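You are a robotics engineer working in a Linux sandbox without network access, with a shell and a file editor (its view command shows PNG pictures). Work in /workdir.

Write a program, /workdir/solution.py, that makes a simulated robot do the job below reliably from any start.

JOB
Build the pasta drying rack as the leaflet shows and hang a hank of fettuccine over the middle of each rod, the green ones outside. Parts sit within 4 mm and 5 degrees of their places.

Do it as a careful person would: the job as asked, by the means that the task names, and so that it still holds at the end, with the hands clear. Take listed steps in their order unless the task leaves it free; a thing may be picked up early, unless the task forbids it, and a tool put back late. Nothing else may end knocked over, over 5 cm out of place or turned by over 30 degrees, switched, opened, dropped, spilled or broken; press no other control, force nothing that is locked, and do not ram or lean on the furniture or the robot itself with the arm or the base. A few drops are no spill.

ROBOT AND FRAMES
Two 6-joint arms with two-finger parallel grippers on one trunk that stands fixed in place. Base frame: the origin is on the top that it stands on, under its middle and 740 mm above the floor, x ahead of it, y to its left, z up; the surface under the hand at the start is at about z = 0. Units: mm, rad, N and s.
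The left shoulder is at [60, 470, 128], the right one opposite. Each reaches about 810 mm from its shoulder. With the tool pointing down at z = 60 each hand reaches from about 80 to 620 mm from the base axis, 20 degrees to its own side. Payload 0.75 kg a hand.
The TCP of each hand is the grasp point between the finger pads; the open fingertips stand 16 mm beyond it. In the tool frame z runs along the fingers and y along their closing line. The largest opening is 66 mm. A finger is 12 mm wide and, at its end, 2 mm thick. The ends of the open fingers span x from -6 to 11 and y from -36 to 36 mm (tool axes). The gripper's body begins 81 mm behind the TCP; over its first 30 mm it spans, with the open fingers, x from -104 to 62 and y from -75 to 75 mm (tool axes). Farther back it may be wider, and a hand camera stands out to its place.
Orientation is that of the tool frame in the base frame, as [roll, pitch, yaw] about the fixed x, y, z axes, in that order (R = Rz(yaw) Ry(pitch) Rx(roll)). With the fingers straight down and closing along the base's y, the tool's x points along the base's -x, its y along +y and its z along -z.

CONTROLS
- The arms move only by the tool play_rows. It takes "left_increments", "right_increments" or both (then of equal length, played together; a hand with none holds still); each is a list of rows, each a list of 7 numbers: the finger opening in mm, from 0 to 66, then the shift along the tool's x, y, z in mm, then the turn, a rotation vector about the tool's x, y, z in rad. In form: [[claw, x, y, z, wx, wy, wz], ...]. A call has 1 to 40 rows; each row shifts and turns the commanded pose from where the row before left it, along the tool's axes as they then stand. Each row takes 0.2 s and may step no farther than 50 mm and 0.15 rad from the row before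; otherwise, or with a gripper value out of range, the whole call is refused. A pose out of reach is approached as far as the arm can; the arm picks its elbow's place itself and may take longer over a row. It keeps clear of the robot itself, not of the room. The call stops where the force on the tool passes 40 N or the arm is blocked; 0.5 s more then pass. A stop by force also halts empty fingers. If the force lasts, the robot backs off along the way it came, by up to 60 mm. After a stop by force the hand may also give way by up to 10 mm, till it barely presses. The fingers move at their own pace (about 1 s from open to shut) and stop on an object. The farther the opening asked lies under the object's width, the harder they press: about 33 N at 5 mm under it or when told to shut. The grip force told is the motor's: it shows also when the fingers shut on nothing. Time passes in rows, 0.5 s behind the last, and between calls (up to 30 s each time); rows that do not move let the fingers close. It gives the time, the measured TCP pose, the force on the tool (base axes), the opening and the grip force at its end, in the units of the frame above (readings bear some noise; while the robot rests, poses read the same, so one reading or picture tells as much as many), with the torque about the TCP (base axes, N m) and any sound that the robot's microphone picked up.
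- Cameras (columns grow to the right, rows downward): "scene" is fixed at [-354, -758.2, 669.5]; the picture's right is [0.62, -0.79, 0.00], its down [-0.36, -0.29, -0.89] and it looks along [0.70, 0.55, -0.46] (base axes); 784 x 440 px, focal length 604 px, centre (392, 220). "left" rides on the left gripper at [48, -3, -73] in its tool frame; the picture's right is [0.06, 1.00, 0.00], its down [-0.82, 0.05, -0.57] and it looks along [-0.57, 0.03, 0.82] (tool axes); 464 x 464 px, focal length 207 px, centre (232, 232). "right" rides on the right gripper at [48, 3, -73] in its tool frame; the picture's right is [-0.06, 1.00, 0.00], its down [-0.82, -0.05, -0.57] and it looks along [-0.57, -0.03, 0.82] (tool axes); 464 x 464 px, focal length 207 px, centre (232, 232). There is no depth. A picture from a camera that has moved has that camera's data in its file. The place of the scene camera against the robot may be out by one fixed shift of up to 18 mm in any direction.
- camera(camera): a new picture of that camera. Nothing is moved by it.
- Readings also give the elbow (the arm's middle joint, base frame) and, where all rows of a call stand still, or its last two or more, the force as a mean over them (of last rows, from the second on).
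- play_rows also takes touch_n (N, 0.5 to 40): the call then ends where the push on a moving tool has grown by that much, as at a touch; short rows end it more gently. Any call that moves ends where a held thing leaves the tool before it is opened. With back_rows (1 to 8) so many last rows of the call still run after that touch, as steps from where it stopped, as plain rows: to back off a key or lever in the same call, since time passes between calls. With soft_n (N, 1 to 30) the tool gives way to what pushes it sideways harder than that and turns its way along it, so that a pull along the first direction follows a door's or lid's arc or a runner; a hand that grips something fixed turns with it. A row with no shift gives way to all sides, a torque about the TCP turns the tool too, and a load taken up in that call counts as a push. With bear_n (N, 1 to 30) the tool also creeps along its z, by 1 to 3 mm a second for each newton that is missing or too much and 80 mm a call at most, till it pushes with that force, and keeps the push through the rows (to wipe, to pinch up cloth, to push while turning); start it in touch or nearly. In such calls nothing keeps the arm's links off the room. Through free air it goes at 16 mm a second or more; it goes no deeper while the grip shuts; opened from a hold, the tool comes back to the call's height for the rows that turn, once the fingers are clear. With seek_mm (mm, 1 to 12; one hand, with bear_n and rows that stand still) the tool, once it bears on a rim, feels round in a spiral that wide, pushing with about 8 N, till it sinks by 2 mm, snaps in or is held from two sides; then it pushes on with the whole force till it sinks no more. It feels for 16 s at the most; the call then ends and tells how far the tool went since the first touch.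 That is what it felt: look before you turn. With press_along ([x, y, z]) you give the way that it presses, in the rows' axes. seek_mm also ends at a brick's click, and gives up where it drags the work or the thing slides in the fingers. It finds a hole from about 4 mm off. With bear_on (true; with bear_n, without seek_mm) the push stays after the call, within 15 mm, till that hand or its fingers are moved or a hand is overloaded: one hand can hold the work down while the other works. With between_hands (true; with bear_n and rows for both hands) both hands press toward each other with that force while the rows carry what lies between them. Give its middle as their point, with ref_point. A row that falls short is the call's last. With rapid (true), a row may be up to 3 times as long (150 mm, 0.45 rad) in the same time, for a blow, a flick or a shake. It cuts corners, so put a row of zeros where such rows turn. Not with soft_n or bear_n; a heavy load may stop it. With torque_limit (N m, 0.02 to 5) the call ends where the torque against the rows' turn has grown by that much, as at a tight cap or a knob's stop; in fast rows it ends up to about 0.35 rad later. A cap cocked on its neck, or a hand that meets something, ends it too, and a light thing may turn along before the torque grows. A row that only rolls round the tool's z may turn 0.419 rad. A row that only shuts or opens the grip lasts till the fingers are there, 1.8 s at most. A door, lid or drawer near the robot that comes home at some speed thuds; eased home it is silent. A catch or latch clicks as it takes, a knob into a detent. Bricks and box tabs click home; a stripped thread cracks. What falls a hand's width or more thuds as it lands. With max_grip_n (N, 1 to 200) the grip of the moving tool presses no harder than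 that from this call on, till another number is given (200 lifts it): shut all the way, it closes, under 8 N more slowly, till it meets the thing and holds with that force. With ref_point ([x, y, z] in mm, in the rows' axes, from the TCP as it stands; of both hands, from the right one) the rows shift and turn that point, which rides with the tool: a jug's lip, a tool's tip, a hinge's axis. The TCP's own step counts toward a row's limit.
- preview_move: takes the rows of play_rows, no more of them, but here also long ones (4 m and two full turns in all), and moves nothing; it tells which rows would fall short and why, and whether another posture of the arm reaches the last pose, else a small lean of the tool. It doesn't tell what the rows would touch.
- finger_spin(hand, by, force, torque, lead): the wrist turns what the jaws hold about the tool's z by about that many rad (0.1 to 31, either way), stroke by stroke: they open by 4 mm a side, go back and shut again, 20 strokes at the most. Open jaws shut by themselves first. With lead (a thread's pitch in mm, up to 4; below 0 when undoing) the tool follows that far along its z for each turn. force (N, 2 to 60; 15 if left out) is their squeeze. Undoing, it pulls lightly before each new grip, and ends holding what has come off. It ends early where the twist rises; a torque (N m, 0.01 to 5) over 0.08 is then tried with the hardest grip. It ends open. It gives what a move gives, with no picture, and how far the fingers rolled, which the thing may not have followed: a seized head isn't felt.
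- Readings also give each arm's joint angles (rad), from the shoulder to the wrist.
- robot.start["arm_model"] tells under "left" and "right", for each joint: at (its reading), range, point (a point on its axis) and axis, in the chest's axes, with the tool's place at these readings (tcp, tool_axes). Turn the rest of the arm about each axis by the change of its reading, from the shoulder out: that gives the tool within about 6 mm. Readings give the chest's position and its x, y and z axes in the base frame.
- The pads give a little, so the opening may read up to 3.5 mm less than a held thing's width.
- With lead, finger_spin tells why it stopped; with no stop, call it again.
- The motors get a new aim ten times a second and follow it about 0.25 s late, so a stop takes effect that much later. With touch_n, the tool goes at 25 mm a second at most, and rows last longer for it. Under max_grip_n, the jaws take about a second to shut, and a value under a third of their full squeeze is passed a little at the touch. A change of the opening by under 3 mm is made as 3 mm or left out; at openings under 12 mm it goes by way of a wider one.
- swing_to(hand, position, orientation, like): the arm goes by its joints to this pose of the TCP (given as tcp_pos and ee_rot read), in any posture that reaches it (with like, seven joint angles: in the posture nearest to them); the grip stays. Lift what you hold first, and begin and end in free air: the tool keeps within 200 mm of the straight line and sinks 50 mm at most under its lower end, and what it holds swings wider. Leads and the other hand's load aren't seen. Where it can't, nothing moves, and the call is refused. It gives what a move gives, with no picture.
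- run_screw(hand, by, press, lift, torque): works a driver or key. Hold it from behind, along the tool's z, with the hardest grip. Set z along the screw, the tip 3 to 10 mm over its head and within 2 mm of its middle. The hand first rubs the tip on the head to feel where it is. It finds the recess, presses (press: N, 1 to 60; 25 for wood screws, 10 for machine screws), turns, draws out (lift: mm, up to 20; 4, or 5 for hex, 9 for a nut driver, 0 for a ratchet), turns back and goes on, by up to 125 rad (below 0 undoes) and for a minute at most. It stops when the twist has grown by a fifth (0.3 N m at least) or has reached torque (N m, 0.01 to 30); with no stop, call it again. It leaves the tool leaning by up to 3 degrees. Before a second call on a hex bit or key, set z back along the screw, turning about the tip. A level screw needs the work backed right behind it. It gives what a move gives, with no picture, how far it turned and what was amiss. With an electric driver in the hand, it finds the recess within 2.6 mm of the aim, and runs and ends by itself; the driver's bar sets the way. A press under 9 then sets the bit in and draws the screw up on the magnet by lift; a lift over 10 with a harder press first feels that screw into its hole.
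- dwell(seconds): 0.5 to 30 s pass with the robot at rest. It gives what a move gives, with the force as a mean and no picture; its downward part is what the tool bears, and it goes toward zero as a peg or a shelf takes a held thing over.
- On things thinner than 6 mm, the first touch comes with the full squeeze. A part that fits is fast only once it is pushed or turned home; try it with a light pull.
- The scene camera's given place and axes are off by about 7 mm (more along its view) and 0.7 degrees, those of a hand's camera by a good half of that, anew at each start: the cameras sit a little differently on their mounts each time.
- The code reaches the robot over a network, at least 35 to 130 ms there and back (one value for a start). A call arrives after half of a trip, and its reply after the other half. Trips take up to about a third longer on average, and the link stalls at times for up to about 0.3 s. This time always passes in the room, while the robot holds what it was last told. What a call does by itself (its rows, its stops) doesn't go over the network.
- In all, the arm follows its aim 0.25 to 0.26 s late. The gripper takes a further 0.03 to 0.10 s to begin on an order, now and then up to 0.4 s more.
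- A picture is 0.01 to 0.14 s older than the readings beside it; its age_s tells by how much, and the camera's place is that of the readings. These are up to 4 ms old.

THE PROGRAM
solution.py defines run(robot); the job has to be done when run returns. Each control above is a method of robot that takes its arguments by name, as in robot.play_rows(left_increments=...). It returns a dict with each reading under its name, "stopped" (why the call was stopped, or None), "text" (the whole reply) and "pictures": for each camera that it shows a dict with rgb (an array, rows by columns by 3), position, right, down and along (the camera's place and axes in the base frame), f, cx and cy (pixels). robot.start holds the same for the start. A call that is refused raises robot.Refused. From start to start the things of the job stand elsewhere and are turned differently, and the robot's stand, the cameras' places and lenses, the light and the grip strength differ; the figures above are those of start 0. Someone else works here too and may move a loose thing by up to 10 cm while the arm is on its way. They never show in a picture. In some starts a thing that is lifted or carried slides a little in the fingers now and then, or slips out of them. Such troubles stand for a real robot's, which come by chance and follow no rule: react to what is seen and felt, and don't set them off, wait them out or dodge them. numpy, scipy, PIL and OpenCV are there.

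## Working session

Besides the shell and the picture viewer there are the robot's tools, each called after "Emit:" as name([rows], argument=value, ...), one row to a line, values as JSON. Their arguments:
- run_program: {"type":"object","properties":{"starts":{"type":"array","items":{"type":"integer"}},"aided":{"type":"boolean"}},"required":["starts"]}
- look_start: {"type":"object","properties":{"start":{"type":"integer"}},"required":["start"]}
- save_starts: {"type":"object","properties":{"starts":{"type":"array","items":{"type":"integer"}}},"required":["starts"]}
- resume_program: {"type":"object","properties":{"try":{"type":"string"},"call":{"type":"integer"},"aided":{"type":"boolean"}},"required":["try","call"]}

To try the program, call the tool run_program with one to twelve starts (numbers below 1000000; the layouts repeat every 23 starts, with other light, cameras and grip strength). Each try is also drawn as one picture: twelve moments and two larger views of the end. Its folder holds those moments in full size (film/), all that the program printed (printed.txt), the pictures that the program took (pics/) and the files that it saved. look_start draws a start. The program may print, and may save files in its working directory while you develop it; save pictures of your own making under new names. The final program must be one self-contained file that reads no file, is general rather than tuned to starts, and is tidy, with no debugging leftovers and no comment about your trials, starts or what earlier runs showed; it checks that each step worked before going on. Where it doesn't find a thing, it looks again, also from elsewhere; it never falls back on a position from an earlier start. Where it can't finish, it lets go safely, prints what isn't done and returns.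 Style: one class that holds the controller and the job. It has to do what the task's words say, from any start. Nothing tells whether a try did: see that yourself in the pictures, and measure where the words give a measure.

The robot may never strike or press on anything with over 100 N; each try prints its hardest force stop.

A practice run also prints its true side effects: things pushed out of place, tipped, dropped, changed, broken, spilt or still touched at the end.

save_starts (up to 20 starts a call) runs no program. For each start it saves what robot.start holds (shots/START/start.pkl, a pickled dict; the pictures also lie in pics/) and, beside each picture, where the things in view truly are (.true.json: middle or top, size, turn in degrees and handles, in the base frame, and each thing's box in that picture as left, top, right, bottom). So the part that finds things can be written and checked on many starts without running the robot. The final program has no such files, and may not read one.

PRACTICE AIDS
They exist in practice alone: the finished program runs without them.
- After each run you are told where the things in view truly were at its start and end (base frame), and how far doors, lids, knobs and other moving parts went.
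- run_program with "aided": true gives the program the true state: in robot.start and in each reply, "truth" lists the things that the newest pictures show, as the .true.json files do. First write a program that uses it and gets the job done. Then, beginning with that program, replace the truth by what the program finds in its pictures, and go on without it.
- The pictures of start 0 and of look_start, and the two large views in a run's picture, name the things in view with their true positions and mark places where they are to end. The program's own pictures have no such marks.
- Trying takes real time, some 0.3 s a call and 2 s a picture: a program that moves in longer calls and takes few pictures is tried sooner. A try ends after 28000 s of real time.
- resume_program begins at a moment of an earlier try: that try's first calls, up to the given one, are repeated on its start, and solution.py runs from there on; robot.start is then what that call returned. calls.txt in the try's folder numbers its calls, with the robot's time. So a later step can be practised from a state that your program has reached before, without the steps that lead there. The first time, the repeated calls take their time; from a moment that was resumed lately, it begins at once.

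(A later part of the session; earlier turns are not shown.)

View /workdir/v/m0.png

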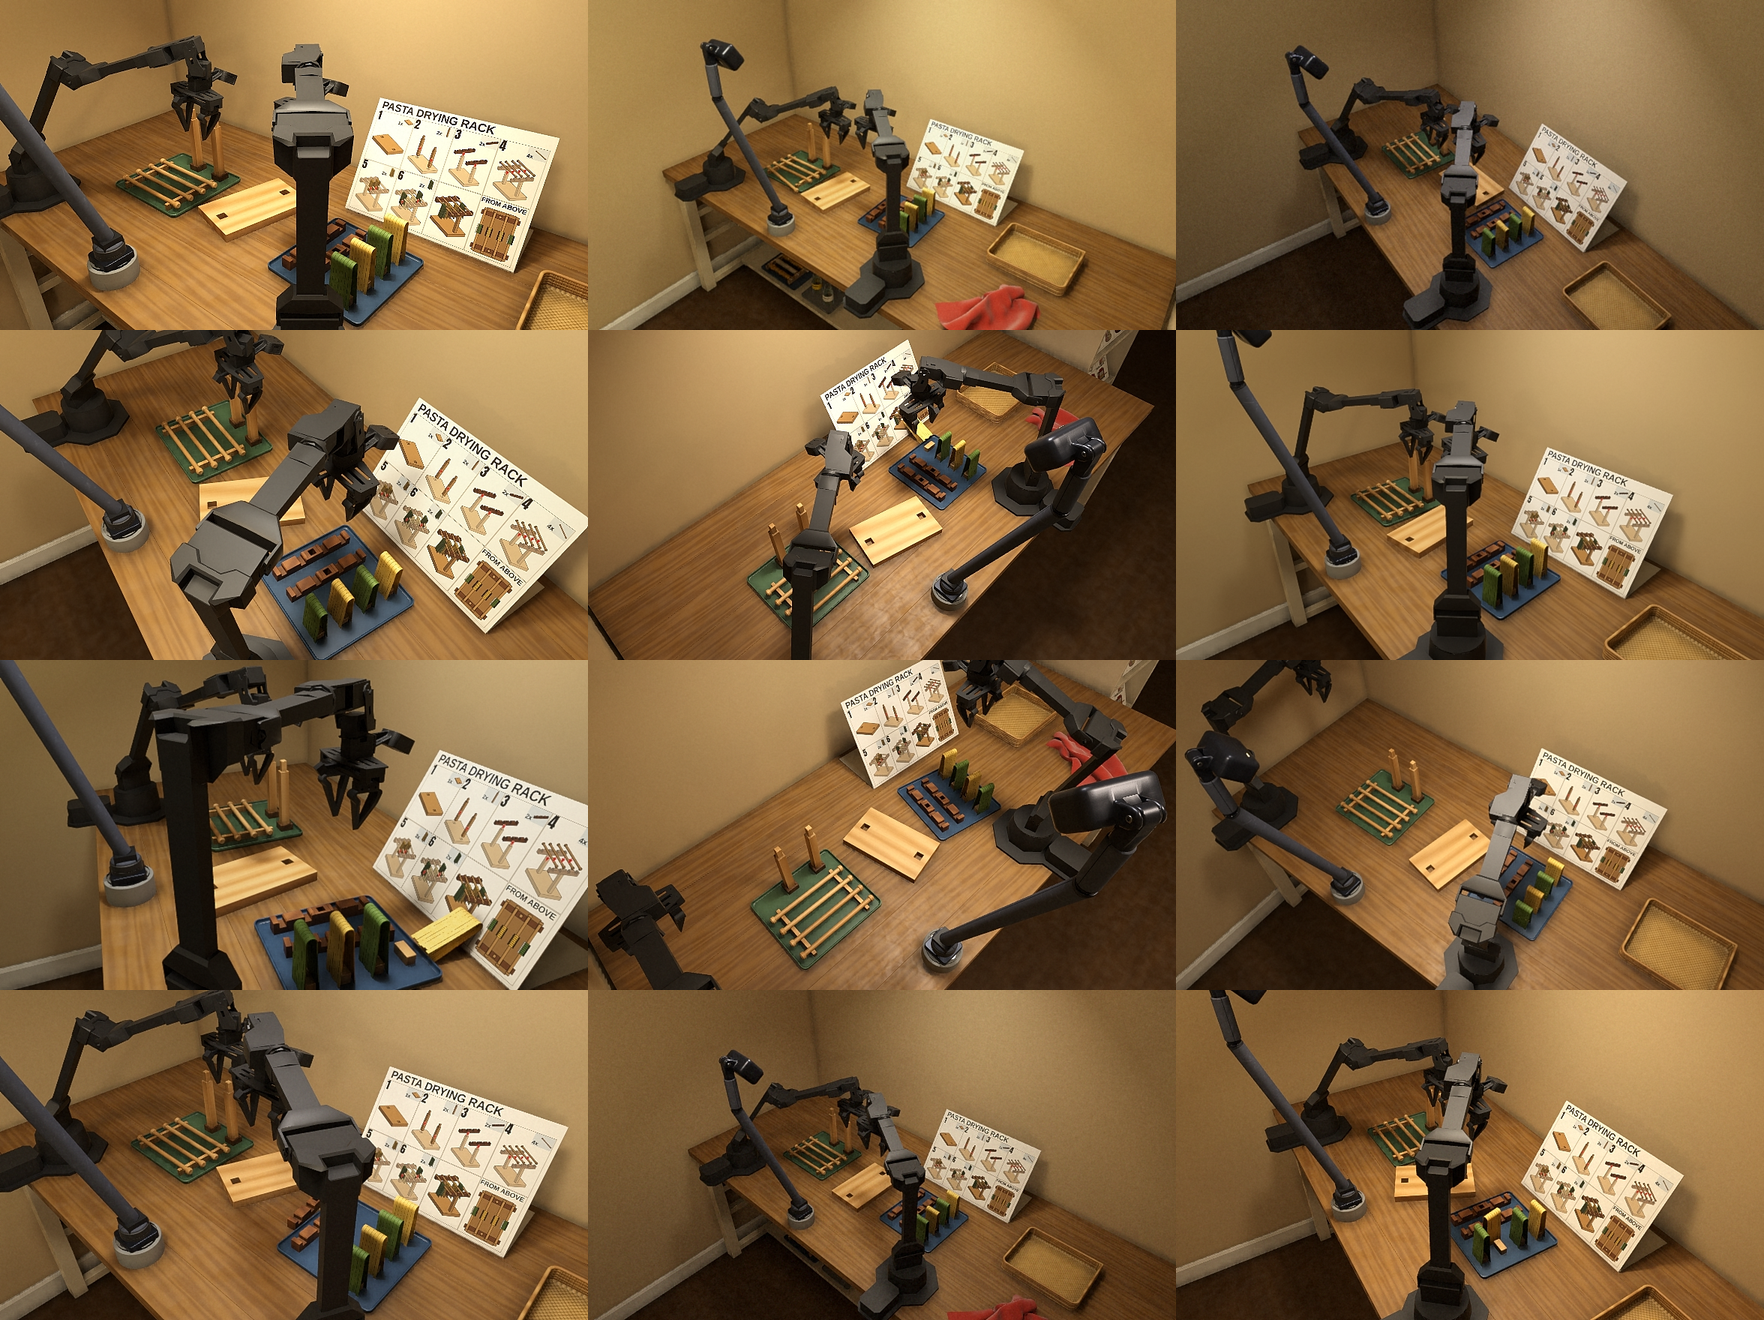

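```bash
cd /workdir && python3 -c "
import json
for s in [1,4,6,9,11,13]:
    seen=set()
    for c in ['scene','left','right']:
        for t in json.load(open(f'shots/{s}/pics/000_{c}.true.json'))['things']:
            k=tuple(t['centre'])
            if k in seen: continue
            seen.add(k)
            if t['tilt']!=0 or (t['name'].startswith('notched') and t['centre'][2]!=17) or (s==11 and 'egg' in t['name']) or (s==6 and 'notch' in t['name']): print(s,c,t)
from PIL import Image
M=Image.new('RGB',(1500,1000))
def crop(s,c,name,i):
    ts=[t for t in json.load(open(f'shots/{s}/pics/000_{c}.true.json'))['things'] if t['name'].startswith(name)]
    b=ts[0]['box']; cx=(b[0]+b[2])//2; cy=(b[1]+b[3])//2; r=int(max(b[2]-b[0],b[3]-b[1])*0.8)
    M.paste(Image.open(f'shots/{s}/pics/000_{c}.png').crop((cx-r,cy-r,cx+r,cy+r)).resize((500,500),Image.LANCZOS),((i%3)*500,(i//3)*500))
crop(4,'scene','pasta tray',0);crop(6,'scene','pasta tray',1);crop(13,'scene','pasta tray',2)
M.paste(Image.open('shots/9/pics/000_right.png').resize((500,500),Image.LANCZOS),(0,500))
M.paste(Image.open('shots/6/pics/000_right.png').resize((500,500),Image.LANCZOS),(500,500))
M.paste(Image.open('shots/1/pics/000_left.png').resize((500,500),Image.LANCZOS),(1000,500))
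M.save('v/a.png')
"

```

```text
1 scene {'name': 'drying rod', 'centre': [212.0, 241.0, 20.0], 'size': [242.0, 18.0, 18.0], 'yaw': -101.0, 'tilt': 2, 'foot_top_z': [8.0, 33.0], 'box': [238, 220, 281, 257]}
4 scene {'name': 'egg fettuccine hank', 'centre': [495.0, -415.0, 38.0], 'size': [50.0, 30.0, 110.0], 'yaw': 90.0, 'tilt': 65, 'foot_top_z': [0.0, 75.0], 'box': [420, 117, 460, 151]}
6 scene {'name': 'notched arm', 'centre': [325.0, -247.0, 17.0], 'size': [24.0, 196.0, 26.0], 'yaw': -92.0, 'tilt': 0, 'foot_top_z': [4.0, 30.0], 'box': [359, 314, 493, 367]}
6 scene {'name': 'notched arm', 'centre': [322.0, -327.0, 17.0], 'size': [24.0, 196.0, 26.0], 'yaw': 80.0, 'tilt': 0, 'foot_top_z': [4.0, 30.0], 'box': [378, 352, 527, 398]}
6 scene {'name': 'egg fettuccine hank', 'centre': [490.0, -405.0, 35.0], 'size': [50.0, 30.0, 110.0], 'yaw': -92.0, 'tilt': 68, 'foot_top_z': [0.0, 70.0], 'box': [548, 329, 644, 403]}
9 scene {'name': 'notched arm', 'centre': [369.0, -186.0, 13.0], 'size': [24.0, 196.0, 26.0], 'yaw': 95.0, 'tilt': 0, 'foot_top_z': [0.0, 26.0], 'box': [383, 276, 427, 321]}
11 scene {'name': 'egg fettuccine hank', 'centre': [292.0, -328.0, 59.0], 'size': [50.0, 30.0, 110.0], 'yaw': -169.0, 'tilt': 0, 'foot_top_z': [4.0, 114.0], 'box': [409, 290, 433, 341]}
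11 scene {'name': 'egg fettuccine hank', 'centre': [416.0, -371.0, 59.0], 'size': [50.0, 30.0, 110.0], 'yaw': -92.0, 'tilt': 0, 'foot_top_z': [4.0, 114.0], 'box': [469, 279, 495, 334]}
13 scene {'name': 'egg fettuccine hank', 'centre': [493.0, -396.0, 39.0], 'size': [50.0, 30.0, 110.0], 'yaw': -90.0, 'tilt': 63, 'foot_top_z': [0.0, 77.0], 'box': [508, 268, 553, 316]}
```

View /workdir/v/a.png

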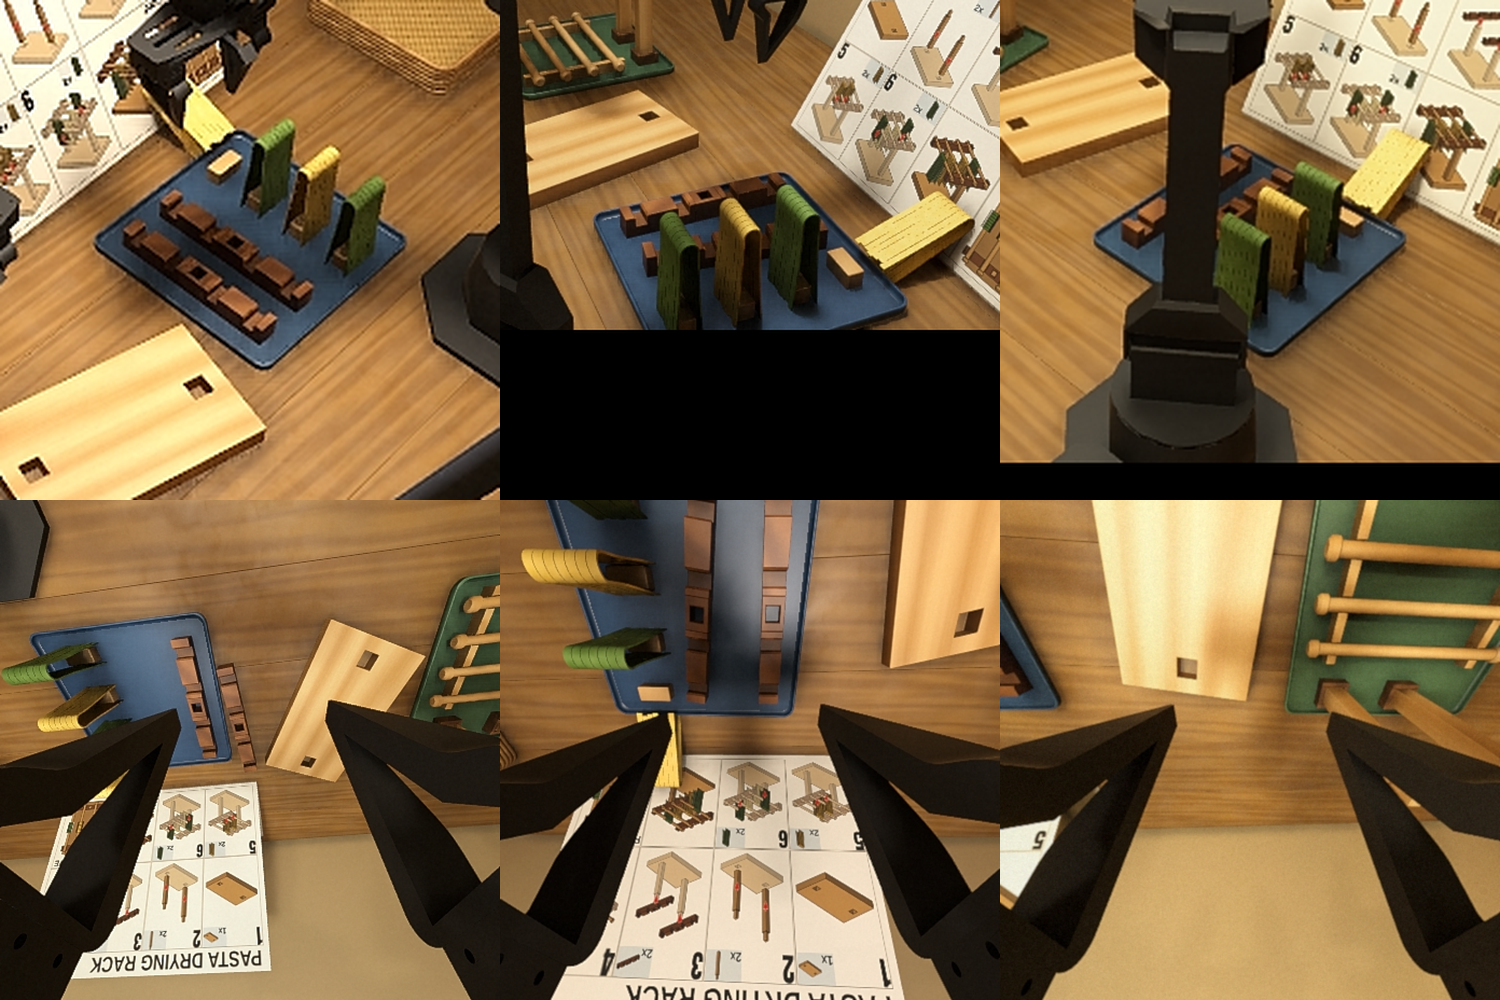

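```bash
cd /workdir && cat > kin0.py <<'EOF'
import pickle, numpy as np
from scipy.spatial.transform import Rotation as Rot
np.set_printoptions(precision=3,suppress=True,linewidth=160)
def fk(m,q,chest=np.array([0,0,128.])):
    T=np.eye(4)
    for i in range(7):
        a=np.array(m['axis'][i]); 
        if not a.any(): continue
        a=a/np.linalg.norm(a); p=np.array(m['point'][i])
        R=Rot.from_rotvec(a*(q[i]-m['at'][i])).as_matrix()
        A=np.eye(4);A[:3,:3]=R;A[:3,3]=p-R@p
        T=T@A
    M=np.eye(4);M[:3,:3]=np.array(m['tool_axes']).T;M[:3,3]=m['tcp']
    return T@M
for s in [0,1,7,8]:
    st=pickle.load(open(f'shots/{s}/start.pkl','rb'))
    for h in ['left','right']:
        m=st['arm_model'][h]
        P=np.array(m['point']);
        print(s,h,np.linalg.norm(P[3]-P[1]),np.linalg.norm(P[5]-P[3]),np.linalg.norm(np.array(m['tcp'])-P[5]))
        print(fk(m,np.zeros(7))[:3].round(3).tolist())
        print(fk(m,np.array([0,0,0,np.pi/2,0,0,0]))[:3].round(3).tolist())
        u=P[3]-P[1]; f=P[5]-P[3]
        print(' upper from vertical',np.arctan2(np.hypot(*u[:2]),u[2])-m['at'][1],' fore',np.arctan2(np.hypot(*f[:2]),f[2])-m['at'][1]-m['at'][3])
EOF
python3 kin0.py
```

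```text
0 left 305.9135498797005 299.98924980738894 199.7274643107452
[[1.0, 0.001, -0.001, 119.504], [-0.001, 1.0, 0.0, 469.98], [0.001, -0.0, 1.0, 799.782]]
[[0.001, -0.0, 1.0, 619.249], [-0.001, 1.0, 0.0, 469.955], [-1.0, -0.001, 0.001, 300.094]]
 upper from vertical 0.1958555731610453  fore 0.0002685964393148721
0 right 305.93247621002905 299.98874978905457 199.72135589365502
[[1.0, -0.001, -0.001, 119.688], [0.001, 1.0, 0.0, -469.988], [0.001, 0.0, 1.0, 799.785]]
[[0.001, 0.0, 1.0, 619.289], [0.001, 1.0, -0.0, -470.002], [-1.0, 0.001, 0.001, 299.966]]
 upper from vertical 0.19599620231140766  fore 0.00032819743799539225
1 left 305.8392224682766 300.04817946456535 199.82865159931396
[[1.0, 0.001, -0.001, 119.38], [-0.001, 1.0, 0.0, 470.019], [0.001, 0.0, 1.0, 799.865]]
[[0.001, 0.0, 1.0, 619.414], [-0.001, 1.0, -0.0, 469.976], [-1.0, -0.001, 0.001, 300.146]]
 upper from vertical 0.19591993087335713  fore -0.00024541495084184906
1 right 305.8849620363839 300.02388238271965 199.7190526714965
[[1.0, -0.001, -0.001, 119.326], [0.001, 1.0, 0.0, -470.02], [0.001, 0.0, 1.0, 799.789]]
[[0.001, -0.0, 1.0, 619.223], [0.001, 1.0, 0.0, -469.975], [-1.0, 0.001, 0.001, 300.2]]
 upper from vertical 0.19569849323864036  fore -0.00017466786966813252
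7 left 305.88721777805625 299.9300085019837 199.72145603314632
[[1.0, 0.001, -0.001, 119.436], [-0.001, 1.0, -0.0, 469.918], [0.001, 0.0, 1.0, 799.685]]
[[0.001, 0.0, 1.0, 619.208], [-0.001, 1.0, -0.0, 469.953], [-1.0, -0.001, 0.001, 300.154]]
 upper from vertical 0.1959539672239472  fore -8.265582856914477e-05
7 right 305.90374303038533 300.02983185010123 199.71264356569918
[[1.0, -0.001, -0.001, 119.573], [0.001, 1.0, -0.0, -470.076], [0.001, 0.0, 1.0, 799.791]]
[[0.001, 0.0, 1.0, 619.308], [0.001, 1.0, -0.0, -470.065], [-1.0, 0.001, 0.001, 300.041]]
 upper from vertical 0.38068766990864683  fore 8.552075156509353e-05
8 left 305.85821878772526 300.0016833286106 199.7219567298498
[[1.0, 0.001, -0.001, 119.499], [-0.001, 1.0, 0.0, 470.063], [0.001, -0.0, 1.0, 799.724]]
[[0.001, -0.0, 1.0, 619.296], [-0.001, 1.0, 0.0, 470.063], [-1.0, -0.001, 0.001, 300.074]]
 upper from vertical 0.19602482497615914  fore -0.00015544369690823068
8 right 305.9142853807256 299.95643016944973 199.71204270148561
[[1.0, -0.001, -0.001, 119.425], [0.001, 1.0, 0.0, -469.966], [0.001, -0.0, 1.0, 799.732]]
[[0.001, 0.0, 1.0, 619.211], [0.001, 1.0, -0.0, -469.981], [-1.0, 0.001, 0.001, 300.181]]
 upper from vertical 0.5036303199651657  fore -2.8570277363915153e-06
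```

```bash
cd /workdir && cat > kin.py <<'EOF'
import numpy as np
from scipy.spatial.transform import Rotation as Rot
np.set_printoptions(precision=3,suppress=True,linewidth=160)
def Rx(a): c,s=np.cos(a),np.sin(a); return np.array([[1,0,0],[0,c,-s],[0,s,c]])
def Ry(a): c,s=np.cos(a),np.sin(a); return np.array([[c,0,s],[0,1,0],[-s,0,c]])
def Rz(a): c,s=np.cos(a),np.sin(a); return np.array([[c,-s,0],[s,c,0],[0,0,1]])
def pose(R=np.eye(3),p=(0,0,0)):
    T=np.eye(4);T[:3,:3]=R;T[:3,3]=p;return T
inv=np.linalg.inv
SH={'left':np.array([60,470,128.]),'right':np.array([60,-470,128.])}
SG={'left':np.array([-1,1,1,-1,1,-1.]),'right':np.ones(6)}
LO=np.array([-3.054,-1.815,0.035,-3.054,-1.8326,-3.054]);HI=np.array([3.054,1.2217,3.1067,3.054,2.199,3.054])
UP=np.array([59.55,0,300.]);L1=np.linalg.norm(UP);A1=np.arctan2(59.55,300);L2=300.;L3=199.72
def q6(r,h): return np.array(r[h+'_joint angles'])[[0,1,3,4,5,6]]*SG[h]
def q7(q,h): return np.insert(q*SG[h],2,0).tolist()
def fk(h,q):
    R=Rz(q[0])@Ry(q[1]);e=SH[h]+R@UP;R=R@Ry(q[2]);w=e+R[:,2]*L2
    R=R@Rz(q[3])@Ry(q[4])@Rz(q[5]);return pose(R,w+R[:,2]*L3)
def ik(h,T):
    w=T[:3,3]-T[:3,2]*L3-SH[h];r=np.hypot(w[0],w[1]);d=np.linalg.norm(w)
    c=(d*d-L1*L1-L2*L2)/(2*L1*L2)
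    if abs(c)>1: return []
    b=np.arccos(c);q0=np.arctan2(w[1],w[0])
    q1=np.arctan2(r,w[2])-np.arctan2(L2*np.sin(b),L1+L2*np.cos(b))-A1;q2=b+A1
    M=(Rz(q0)@Ry(q1+q2)).T@T[:3,:3];out=[]
    for s in (1,-1):
        q=np.array([q0,q1,q2,np.arctan2(s*M[1,2],s*M[0,2]),s*np.arccos(np.clip(M[2,2],-1,1)),np.arctan2(s*M[2,1],-s*M[2,0])])
        if (q>=LO).all() and (q<=HI).all(): out.append(q)
    return out
def read(r,h): return pose(Rot.from_euler('xyz',r[h+'_ee_rot']).as_matrix(),r[h+'_tcp_pos'])
def tool(az,tilt,roll=0):
    "tool tilted outward toward azimuth az (deg); roll 0: camera underneath"
    return Rz(np.radians(az))@Ry(np.pi-np.radians(tilt))@Rz(np.radians(roll))
def delta(A,B):
    D=inv(A)@B;return np.r_[D[:3,3],Rot.from_matrix(D[:3,:3]).as_rotvec()]
def between(A,B,t):
    return pose(A[:3,:3]@Rot.from_rotvec(Rot.from_matrix(A[:3,:3].T@B[:3,:3]).as_rotvec()*t).as_matrix(),A[:3,3]*(1-t)+B[:3,3]*t)
def campose(p):
    R=np.array([p['right'],p['down'],p['along']]).T;U,_,V=np.linalg.svd(R);return pose(U@V,p['position'])
EOF
cat > solution.py <<'EOF'
import sys,pickle,time
sys.path.insert(0,'/workdir')
from kin import *
def run(robot):
    log=[('start',robot.start)]
    last={'r':robot.start}
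    cmd={h:read(robot.start,h) for h in SH}
    def play(h,poses,claw=66,**k):
        rows=[];A=cmd[h]
        for B in poses: rows.append([claw,*delta(A,B).tolist()]);A=B
        t=time.time()
        r=robot.play_rows(**{h+'_increments':rows},**k);cmd[h]=A;last['r']=r
        M=read(r,h)
        print(h,len(rows),'t',r['time'],'real',round(time.time()-t,2),'stop',r['stopped'],'err',(M[:3,3]-A[:3,3]).round(1),np.degrees(delta(A,M)[3:]).round(2),'fkerr',delta(M,fk(h,q6(r,h))).round(3),'F',r[h+'_ft_force'],list(r['pictures']))
        log.append((h,A,r));return r
    def line(h,B,**k):
        A=cmd[h];d=delta(A,B);n=int(max(np.linalg.norm(d[:3])/25,np.linalg.norm(d[3:])/.1))+1
        return play(h,[between(A,B,(i+1)/n) for i in range(n)],**k)
    def shot(c):
        t=time.time();r=robot.camera(camera=c);log.append(('cam',c,r));print('cam',c,round(time.time()-t,2),list(r.keys()) if len(log)<5 else '')
    r=line('left',cmd['left']);print(r['text'])
    shot('left')
    line('left',cmd['left'])
    line('left',cmd['left'])
    line('left',pose(tool(0,0),[270,60,226]))
    line('left',pose(tool(0,0),[250,200,200]))
    line('left',pose(tool(0,0),[240,110,60]))
    line('left',pose(tool(0,0),[240,200,60]))
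    line('left',pose(tool(0,0),[300,170,120]))
    line('left',pose(tool(0,20),[365,170,160]))
    line('left',pose(tool(0,45),[385,170,190]))
    line('left',pose(tool(0,0),[270,170,240]))
    line('left',pose(tool(0,0),[270,400,240]))
    line('right',pose(tool(0,0),[330,-290,100]))
    line('right',pose(tool(0,0),[340,-289,50]))
    line('right',pose(tool(0,0),[290,-289,55]))
    line('right',pose(tool(0,0),[330,-290,100]))
    line('right',pose(tool(-90,0),[330,-300,130]))
    line('right',pose(tool(-90,0),[330,-300,55]))
    line('right',pose(tool(-90,25),[290,-360,70]))
    line('right',pose(tool(-90,0),[330,-290,130]))
    line('right',pose(tool(0,0),[300,-100,130]))
    line('right',pose(tool(0,0),[280,-50,60]))
    line('right',pose(tool(0,0),[300,-100,130]))
    pickle.dump(log,open('log.pkl','wb'))
EOF
```

```text
(no output)
```

Emit:
run_program(starts=[0], aided=true)

```text
start 0: the program ran to its end; ended at 39 s after 24 calls; force stops 0; side effects: none; picture: runs/004_start0/film.png
truly, at the start (base frame, mm): drying rack base middle [363.0, -72.0, 12.0], turned 164.0 degrees; rack post middle [425.0, 217.0, 101.0], turned -91.0 degrees; notched arm middle [333.0, -289.0, 17.0], turned -95.0 degrees; rack post middle [424.0, 122.0, 101.0], turned -91.0 degrees; notched arm middle [327.0, -349.0, 17.0], turned -95.0 degrees; drying rod middle [238.0, 199.0, 22.0], turned -91.0 degrees; spinach fettuccine hank middle [229.0, -428.0, 59.0], turned -95.0 degrees; drying rod middle [281.0, 198.0, 22.0], turned -91.0 degrees; egg fettuccine hank middle [289.0, -434.0, 59.0], turned -95.0 degrees; drying rod middle [324.0, 198.0, 22.0], turned -91.0 degrees; egg fettuccine hank middle [408.0, -445.0, 59.0], turned -95.0 degrees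; drying rod middle [367.0, 197.0, 22.0], turned -91.0 degrees; spinach fettuccine hank middle [349.0, -439.0, 59.0], turned -95.0 degrees; pasta tray middle [324.0, -377.0, 12.0], turned -95.0 degrees; rod tray middle [333.0, 198.0, 11.0], turned -91.0 degrees; leaflet middle [616.0, -462.0, 133.0], turned -89.0 degrees
truly, at the end (base frame, mm): drying rack base middle [363.0, -72.0, 12.0], turned 164.0 degrees; rack post middle [425.0, 217.0, 101.0], turned -91.0 degrees; notched arm middle [333.0, -289.0, 17.0], turned -95.0 degrees; rack post middle [424.0, 122.0, 101.0], turned -91.0 degrees; notched arm middle [327.0, -349.0, 17.0], turned -95.0 degrees; drying rod middle [238.0, 199.0, 22.0], turned -91.0 degrees; spinach fettuccine hank middle [229.0, -428.0, 59.0], turned -95.0 degrees; drying rod middle [281.0, 198.0, 22.0], turned -91.0 degrees; egg fettuccine hank middle [289.0, -434.0, 59.0], turned -95.0 degrees; drying rod middle [324.0, 198.0, 22.0], turned -91.0 degrees; egg fettuccine hank middle [408.0, -445.0, 59.0], turned -95.0 degrees; drying rod middle [367.0, 197.0, 22.0], turned -91.0 degrees; spinach fettuccine hank middle [349.0, -439.0, 59.0], turned -95.0 degrees; pasta tray middle [324.0, -377.0, 12.0], turned -95.0 degrees; rod tray middle [333.0, 198.0, 11.0], turned -91.0 degrees
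 0.4] []
left 4 t 8.7 real 1.76 stop None err [ 0.1 -0.7 -1.2] [-0.21  0.23  0.32] fkerr [ 0.221  0.157  0.281 -0.001  0.001 -0.001] F [4.6, -7.0, -1.0] []
left 4 t 10.1 real 1.76 stop None err [-1.8  2.   0.6] [ 0.26 -0.11  0.21] fkerr [0.136 0.157 0.016 0.001 0.001 0.002] F [-5.1, 6.5, -1.4] []
left 4 t 11.5 real 1.74 stop None err [-1.9  1.9 -9.3] [-0.98  1.32  0.1 ] fkerr [-0.415  0.193 -0.128  0.002 -0.001  0.001] F [2.0, -1.8, -4.1] []
left 5 t 13.1 real 2.57 stop None err [ 0.2 -0.7 -3.5] [-0.38  0.77 -0.06] fkerr [ 0.804 -0.079  0.34   0.     0.003  0.002] F [5.0, -7.7, 0.7] []
left 8 t 15.2 real 2.89 stop None err [-0.6  2.1  1.9] [ 0.32 -0.69  0.09] fkerr [ 0.284 -0.324  0.117  0.001  0.001  0.002] F [-4.6, 6.9, -4.3] []
left 10 t 17.9 real 3.14 stop None err [ 2.8 -0.1  0.2] [0.72 0.11 0.03] fkerr [-0.117  0.087 -0.193 -0.    -0.001  0.   ] F [5.7, -1.7, 1.9] []
right 7 t 19.9 real 3.35 stop None err [1.3 0.8 4.4] [-0.32 -0.51 -0.32] fkerr [ 0.232 -0.088 -0.054 -0.     0.    -0.001] F [0.2, 0.2, 3.7] []
right 3 t 21.1 real 1.55 stop None err [2.  1.6 4.5] [-0.32 -0.51 -0.38] fkerr [-0.09  -0.193 -0.109  0.     0.001 -0.002] F [2.2, 0.7, 3.4] []
right 3 t 22.2 real 1.34 stop None err [ 1.5  0.2 -0.2] [ 0.09  0.17 -0.38] fkerr [ 0.062 -0.462  0.06   0.002  0.001 -0.   ] F [6.6, 5.3, -0.3] []
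right 3 t 23.4 real 1.41 stop None err [-2.6  0.   0.3] [-0.03  0.   -0.09] fkerr [ 0.074 -0.235  0.307  0.001  0.    -0.002] F [-7.0, -4.0, -1.9] []
right 16 t 27.2 real 5.26 stop None err [-1.7 -0.2 -4.9] [ 0.72 -0.4  -0.3 ] fkerr [ 0.081  0.274 -0.454 -0.002  0.    -0.001] F [0.9, 0.5, -4.7] []
right 4 t 28.6 real 1.23 stop None err [1.7 2.  6.1] [-0.38  0.29 -0.18] fkerr [ 0.371  0.209  0.15  -0.002  0.001 -0.004] F [1.7, 0.9, 3.8] []
right 5 t 30.3 real 1.9 stop None err [3.5 2.  0.1] [0.11 0.31 0.04] fkerr [ 0.169 -0.044 -0.155  0.     0.002 -0.001] F [6.8, 4.6, -2.7] []
right 5 t 31.9 real 1.16 stop None err [-3.8 -2.3 -5.8] [ 0.89 -1.09 -0.18] fkerr [ 0.276  0.261 -0.484 -0.001  0.002 -0.001] F [-0.2, 0.9, -3.0] []
right 16 t 35.7 real 2.59 stop None err [-0.7 -1.8  0.9] [ 0.32 -0.23  0.21] fkerr [ 0.236 -0.121  0.166 -0.     0.002  0.   ] F [-5.0, -8.3, -2.2] []
right 4 t 37.1 real 1.52 stop None err [-1.4 -3.6  1.2] [ 0.72 -0.11  0.02] fkerr [ 0.486 -0.069  0.704  0.001  0.002 -0.003] F [-5.0, -9.8, 0.1] []
right 4 t 38.5 real 0.99 stop None err [ 1.1  1.3 -7. ] [0.78 0.   0.09] fkerr [ 0.027 -0.016 -0.205 -0.001 -0.    -0.001] F [4.9, 8.9, -0.9] []
```

```bash
cd /workdir && ls runs/004_start0 runs/004_start0/pics runs/004_start0/film; head -c 3000 runs/004_start0/printed.txt; head -5 runs/004_start0/calls.txt
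```

```text
runs/004_start0:
calls.txt
film
film.png
log.pkl
pics
printed.txt
solution.py

runs/004_start0/film:
00_0s.png
01_5s.png
02_5s.png
03_11s.png
04_18s.png
05_18s.png
06_23s.png
07_23s.png
08_29s.png
09_36s.png
10_36s.png
11_39s.png

runs/004_start0/pics:
000_left.json
000_left.png
000_right.json
000_right.png
000_scene.json
000_scene.png
002_left.json
002_left.png
left 1 t 0.8 real 1.12 stop None err [-0.2  0.2  0. ] [-0.11  0.11  0.  ] fkerr [ 0.042  0.103  0.265 -0.001  0.002 -0.   ] F [-4.4, 8.2, -4.5] []
time: 0.8
left_tcp_pos: [286.7, 28.1, 226.9]
left_ee_rot: [3.126, -0.009, 3.138]
left_ft_force: [-4.4, 8.2, -4.5]
left_mean force: [0.94, -2.04, 1.34]
left_torque: [-0.2, -0.05, 0.01]
left_gripper_width: 65.9
left_gripper_force: 0.0
left_joint angles: [1.096, 0.562, 0.0, 0.752, 0.002, 1.847, 1.093]
left_elbow: [156.1, 283.0, 349.9]
right_tcp_pos: [317.3, -271.7, 251.9]
right_ee_rot: [-3.133, -0.011, -3.14]
right_ft_force: [1.6, 1.3, 1.9]
right_mean force: [1.12, 1.26, 1.15]
right_torque: [-0.07, 0.08, 0.01]
right_gripper_width: 65.9
right_gripper_force: 0.1
right_joint angles: [0.656, -0.103, 0.0, 1.609, 0.0, 1.649, 0.653]
right_elbow: [82.9, -453.0, 432.9]
left joints allow a turn about the tool's z of: [4.014, -1.92]
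chest position: [0.0, -0.1, 128.0]
chest axes: [[1.0, 0.0, 0.0], [0.0, 1.0, 0.0], [0.0, 0.0, 1.0]]
cam left 0.98 ['stopped', 'text', 'taken', 'truth', 'pictures']
left 1 t 1.7 real 1.02 stop None err [-0.2  0.5  0.1] [-0.11  0.11  0.  ] fkerr [-0.301 -0.021  0.36  -0.002 -0.    -0.001] F [-4.6, 9.0, -5.5] []
left 1 t 2.5 real 0.99 stop None err [-0.2  0.4  0.2] [-0.11  0.11  0.  ] fkerr [-0.318  0.045 -0.115 -0.001 -0.001 -0.001] F [-4.8, 8.7, -5.1] []
left 2 t 3.5 real 1.39 stop None err [ 0.2 -1.5 -4.7] [-0.72  0.4   0.21] fkerr [ 0.677 -0.164 -0.22  -0.    -0.     0.002] F [6.2, -12.3, 4.2] []
left 6 t 5.3 real 2.18 stop None err [ 0.8 -0.4 -1.5] [-0.21  0.23  0.21] fkerr [-0.048 -0.005  0.165 -0.     0.001  0.   ] F [4.5, -6.5, 2.5] []
left 7 t 7.3 real 3.23 stop None err [1.2 2.5 2.2] [-0.09  0.11  0.32] fkerr [ 0.072 -0.036  0.17   0.     0.001 -0.002] F [-3.0, 6.0, 0.4] []
left 4 t 8.7 real 1.76 stop None err [ 0.1 -0.7 -1.2] [-0.21  0.23  0.32] fkerr [ 0.221  0.157  0.281 -0.001  0.001 -0.001] F [4.6, -7.0, -1.0] []
left 4 t 10.1 real 1.76 stop None err [-1.8  2.   0.6] [ 0.26 -0.11  0.21] fkerr [0.136 0.157 0.016 0.001 0.001 0.002] F [-5.1, 6.5, -1.4] []
left 4 t 11.5 real 1.74 stop None err [-1.9  1.9 -9.3] [-0.98  1.32  0.1 ] fkerr [-0.415  0.193 -0.128  0.002 -0.001  0.001] F [2.0, -1.8, -4.1] []
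left 5 t 13.1 real 2.57 stop None err [ 0.2 -0.7 -3.5] [-0.38  0.77 -0.06] fkerr [ 0.804 -0.079  0.34   0.     0.003  0.002] F [5.0, -7.7, 0.7] []
left 8 t 15.2 real 2.89 stop None err [-0.6  2.1  1.9] [ 0.32 -0.69  0.09] fkerr [ 0.284 -0.324  0.117  0.001  0.001  0.002] F [-4.6, 6.9, -4.3] []
left 10 t 17.9 real 3.14 stop None err [ 2.8 -0.1  0.2] [0.72 0.11 0.03] fkerr [-0.117  0.087 -0.193 -0.    -0.001  0.   ] F [5.7, -1.7, 1.9] []
right 7 t 19.9 real 3.35 stop None err [1.3 0.8 4.4] [-0.32 -0.51 -0.32] fkerr [ 0.232 -0.088 -0.054 -0.     0.    -0.001] F [0.2, 0.2, 3.7] []
right 3 t 21.1 real 1.55 stop None err [2.  1.6 4.5] [-0.32 -0.51 -0.38] fkerr [-0.09  -0.193 -0.109  0.     0.001 -0.002] F [2.2, 0.7, 3.4] []
right 3 t 22.2 real 1.34 stop None err [ 1.5  0.2 -0.2] [ 0.09  0.1 0.8 s play_rows
2 0.9 s camera
3 1.7 s play_rows
4 2.5 s play_rows
5 3.5 s play_rows
```

```bash
cd /workdir && python3 - <<'EOF'
s=open('solution.py').read()
s=s.replace("log.append((h,A,r));return r","c=robot.camera(camera=h);log.append((h,A,r,c));return r")
s=s.replace("""    r=line('left',cmd['left']);print(r['text'])
    shot('left')
    line('left',cmd['left'])
    line('left',cmd['left'])
""","")
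s=s.replace("print(h,len(rows)","0 and print(h,len(rows)")
s=s.replace("    pickle.dump(log","    print(log[-1][3]['text'],log[-1][3]['taken'],{k:v for k,v in log[-1][3]['pictures']['right'].items() if k!='rgb'})\n    pickle.dump(log")
open('solution.py','w').write(s)
EOF
```

```text
(no output)
```

Emit:
run_program(starts=[0])

```text
start 0: the program ran to its end; ended at 38 s after 40 calls; force stops 0; side effects: none; picture: runs/005_start0/film.png
truly, at the start (base frame, mm): drying rack base middle [363.0, -72.0, 12.0], turned 164.0 degrees; rack post middle [425.0, 217.0, 101.0], turned -91.0 degrees; notched arm middle [333.0, -289.0, 17.0], turned -95.0 degrees; rack post middle [424.0, 122.0, 101.0], turned -91.0 degrees; notched arm middle [327.0, -349.0, 17.0], turned -95.0 degrees; drying rod middle [238.0, 199.0, 22.0], turned -91.0 degrees; spinach fettuccine hank middle [229.0, -428.0, 59.0], turned -95.0 degrees; drying rod middle [281.0, 198.0, 22.0], turned -91.0 degrees; egg fettuccine hank middle [289.0, -434.0, 59.0], turned -95.0 degrees; drying rod middle [324.0, 198.0, 22.0], turned -91.0 degrees; egg fettuccine hank middle [408.0, -445.0, 59.0], turned -95.0 degrees; drying rod middle [367.0, 197.0, 22.0], turned -91.0 degrees; spinach fettuccine hank middle [349.0, -439.0, 59.0], turned -95.0 degrees; pasta tray middle [324.0, -377.0, 12.0], turned -95.0 degrees; rod tray middle [333.0, 198.0, 11.0], turned -91.0 degrees; leaflet middle [616.0, -462.0, 133.0], turned -89.0 degrees
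truly, at the end (base frame, mm): drying rack base middle [363.0, -72.0, 12.0], turned 164.0 degrees; rack post middle [425.0, 217.0, 101.0], turned -91.0 degrees; notched arm middle [333.0, -289.0, 17.0], turned -95.0 degrees; rack post middle [424.0, 122.0, 101.0], turned -91.0 degrees; notched arm middle [327.0, -349.0, 17.0], turned -95.0 degrees; drying rod middle [238.0, 199.0, 22.0], turned -91.0 degrees; spinach fettuccine hank middle [229.0, -428.0, 59.0], turned -95.0 degrees; drying rod middle [281.0, 198.0, 22.0], turned -91.0 degrees; egg fettuccine hank middle [289.0, -434.0, 59.0], turned -95.0 degrees; drying rod middle [324.0, 198.0, 22.0], turned -91.0 degrees; egg fettuccine hank middle [408.0, -445.0, 59.0], turned -95.0 degrees; drying rod middle [367.0, 197.0, 22.0], turned -91.0 degrees; spinach fettuccine hank middle [349.0, -439.0, 59.0], turned -95.0 degrees; pasta tray middle [324.0, -377.0, 12.0], turned -95.0 degrees; rod tray middle [333.0, 198.0, 11.0], turned -91.0 degrees
taken  {'position': array([252.5, -94.6, 195.6]), 'right': array([ 0.056,  0.998, -0.011]), 'down': array([ 0.818, -0.04 ,  0.574]), 'along': array([ 0.572, -0.041, -0.819]), 'f': 207.2, 'cx': 232.0, 'cy': 232.0, 'age_s': 0.026}
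```

```bash
cd /workdir && cat > mont.py <<'EOF'
import sys,glob
from PIL import Image,ImageDraw
def mont(ims,cols,size,out,labels=None):
    rows=(len(ims)+cols-1)//cols
    M=Image.new('RGB',(cols*size[0],rows*size[1]))
    for i,im in enumerate(ims):
        if not isinstance(im,Image.Image): im=Image.open(im) if isinstance(im,str) else Image.fromarray(im)
        im=im.convert('RGB').resize(size,Image.LANCZOS)
        ImageDraw.Draw(im).text((3,3),str(labels[i] if labels else i),fill=(0,255,255))
        M.paste(im,((i%cols)*size[0],(i//cols)*size[1]))
    M.save(out)
EOF
python3 -c "
import pickle
from mont import mont
L=pickle.load(open('runs/005_start0/log.pkl','rb'))[1:]
mont([l[3]['pictures'][l[0]]['rgb'] for l in L],5,(380,380),'v/a.png')
"
```

```text
(no output)
```

View /workdir/v/a.png

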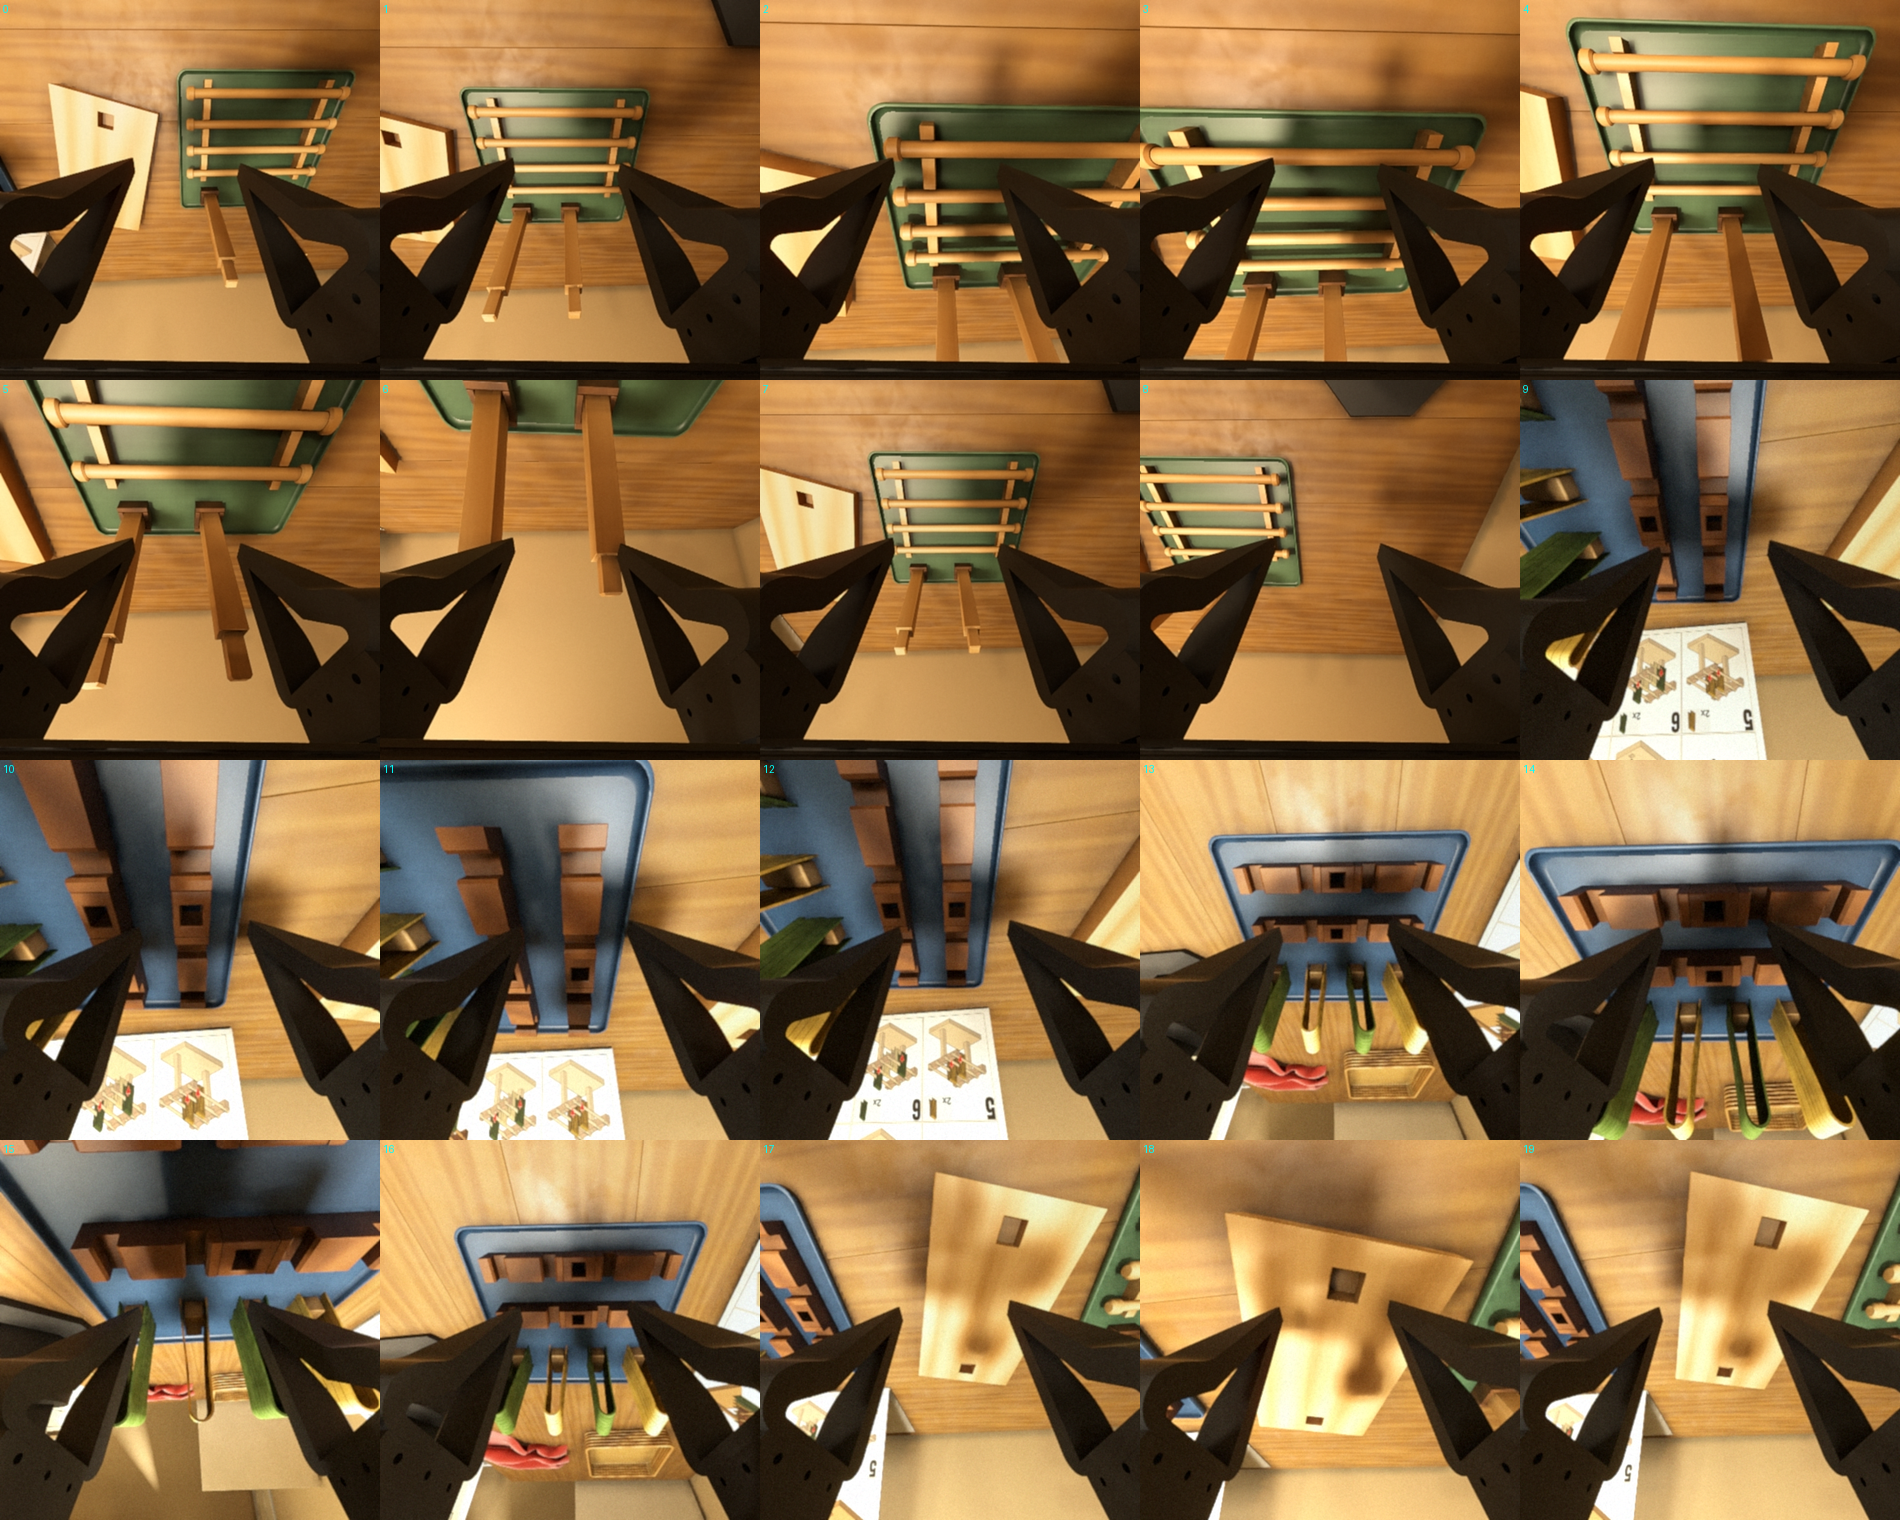

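```bash
cd /workdir && python3 -c "
import pickle,numpy as np
from mont import mont
from PIL import Image
L=pickle.load(open('runs/005_start0/log.pkl','rb'))[1:]
def g(i,b,gam=1):
    a=L[i][3]['pictures'][L[i][0]]['rgb']; a=(255*(a/255.)**gam).astype(np.uint8)
    return Image.fromarray(a).crop(b)
mont([g(15,(80,60,464,444),.6),g(14,(30,90,430,490),.6),g(5,(40,0,440,400),.8),g(2,(120,110,360,350),.8)],2,(800,800),'v/a.png')
"
```

```text
(no output)
```

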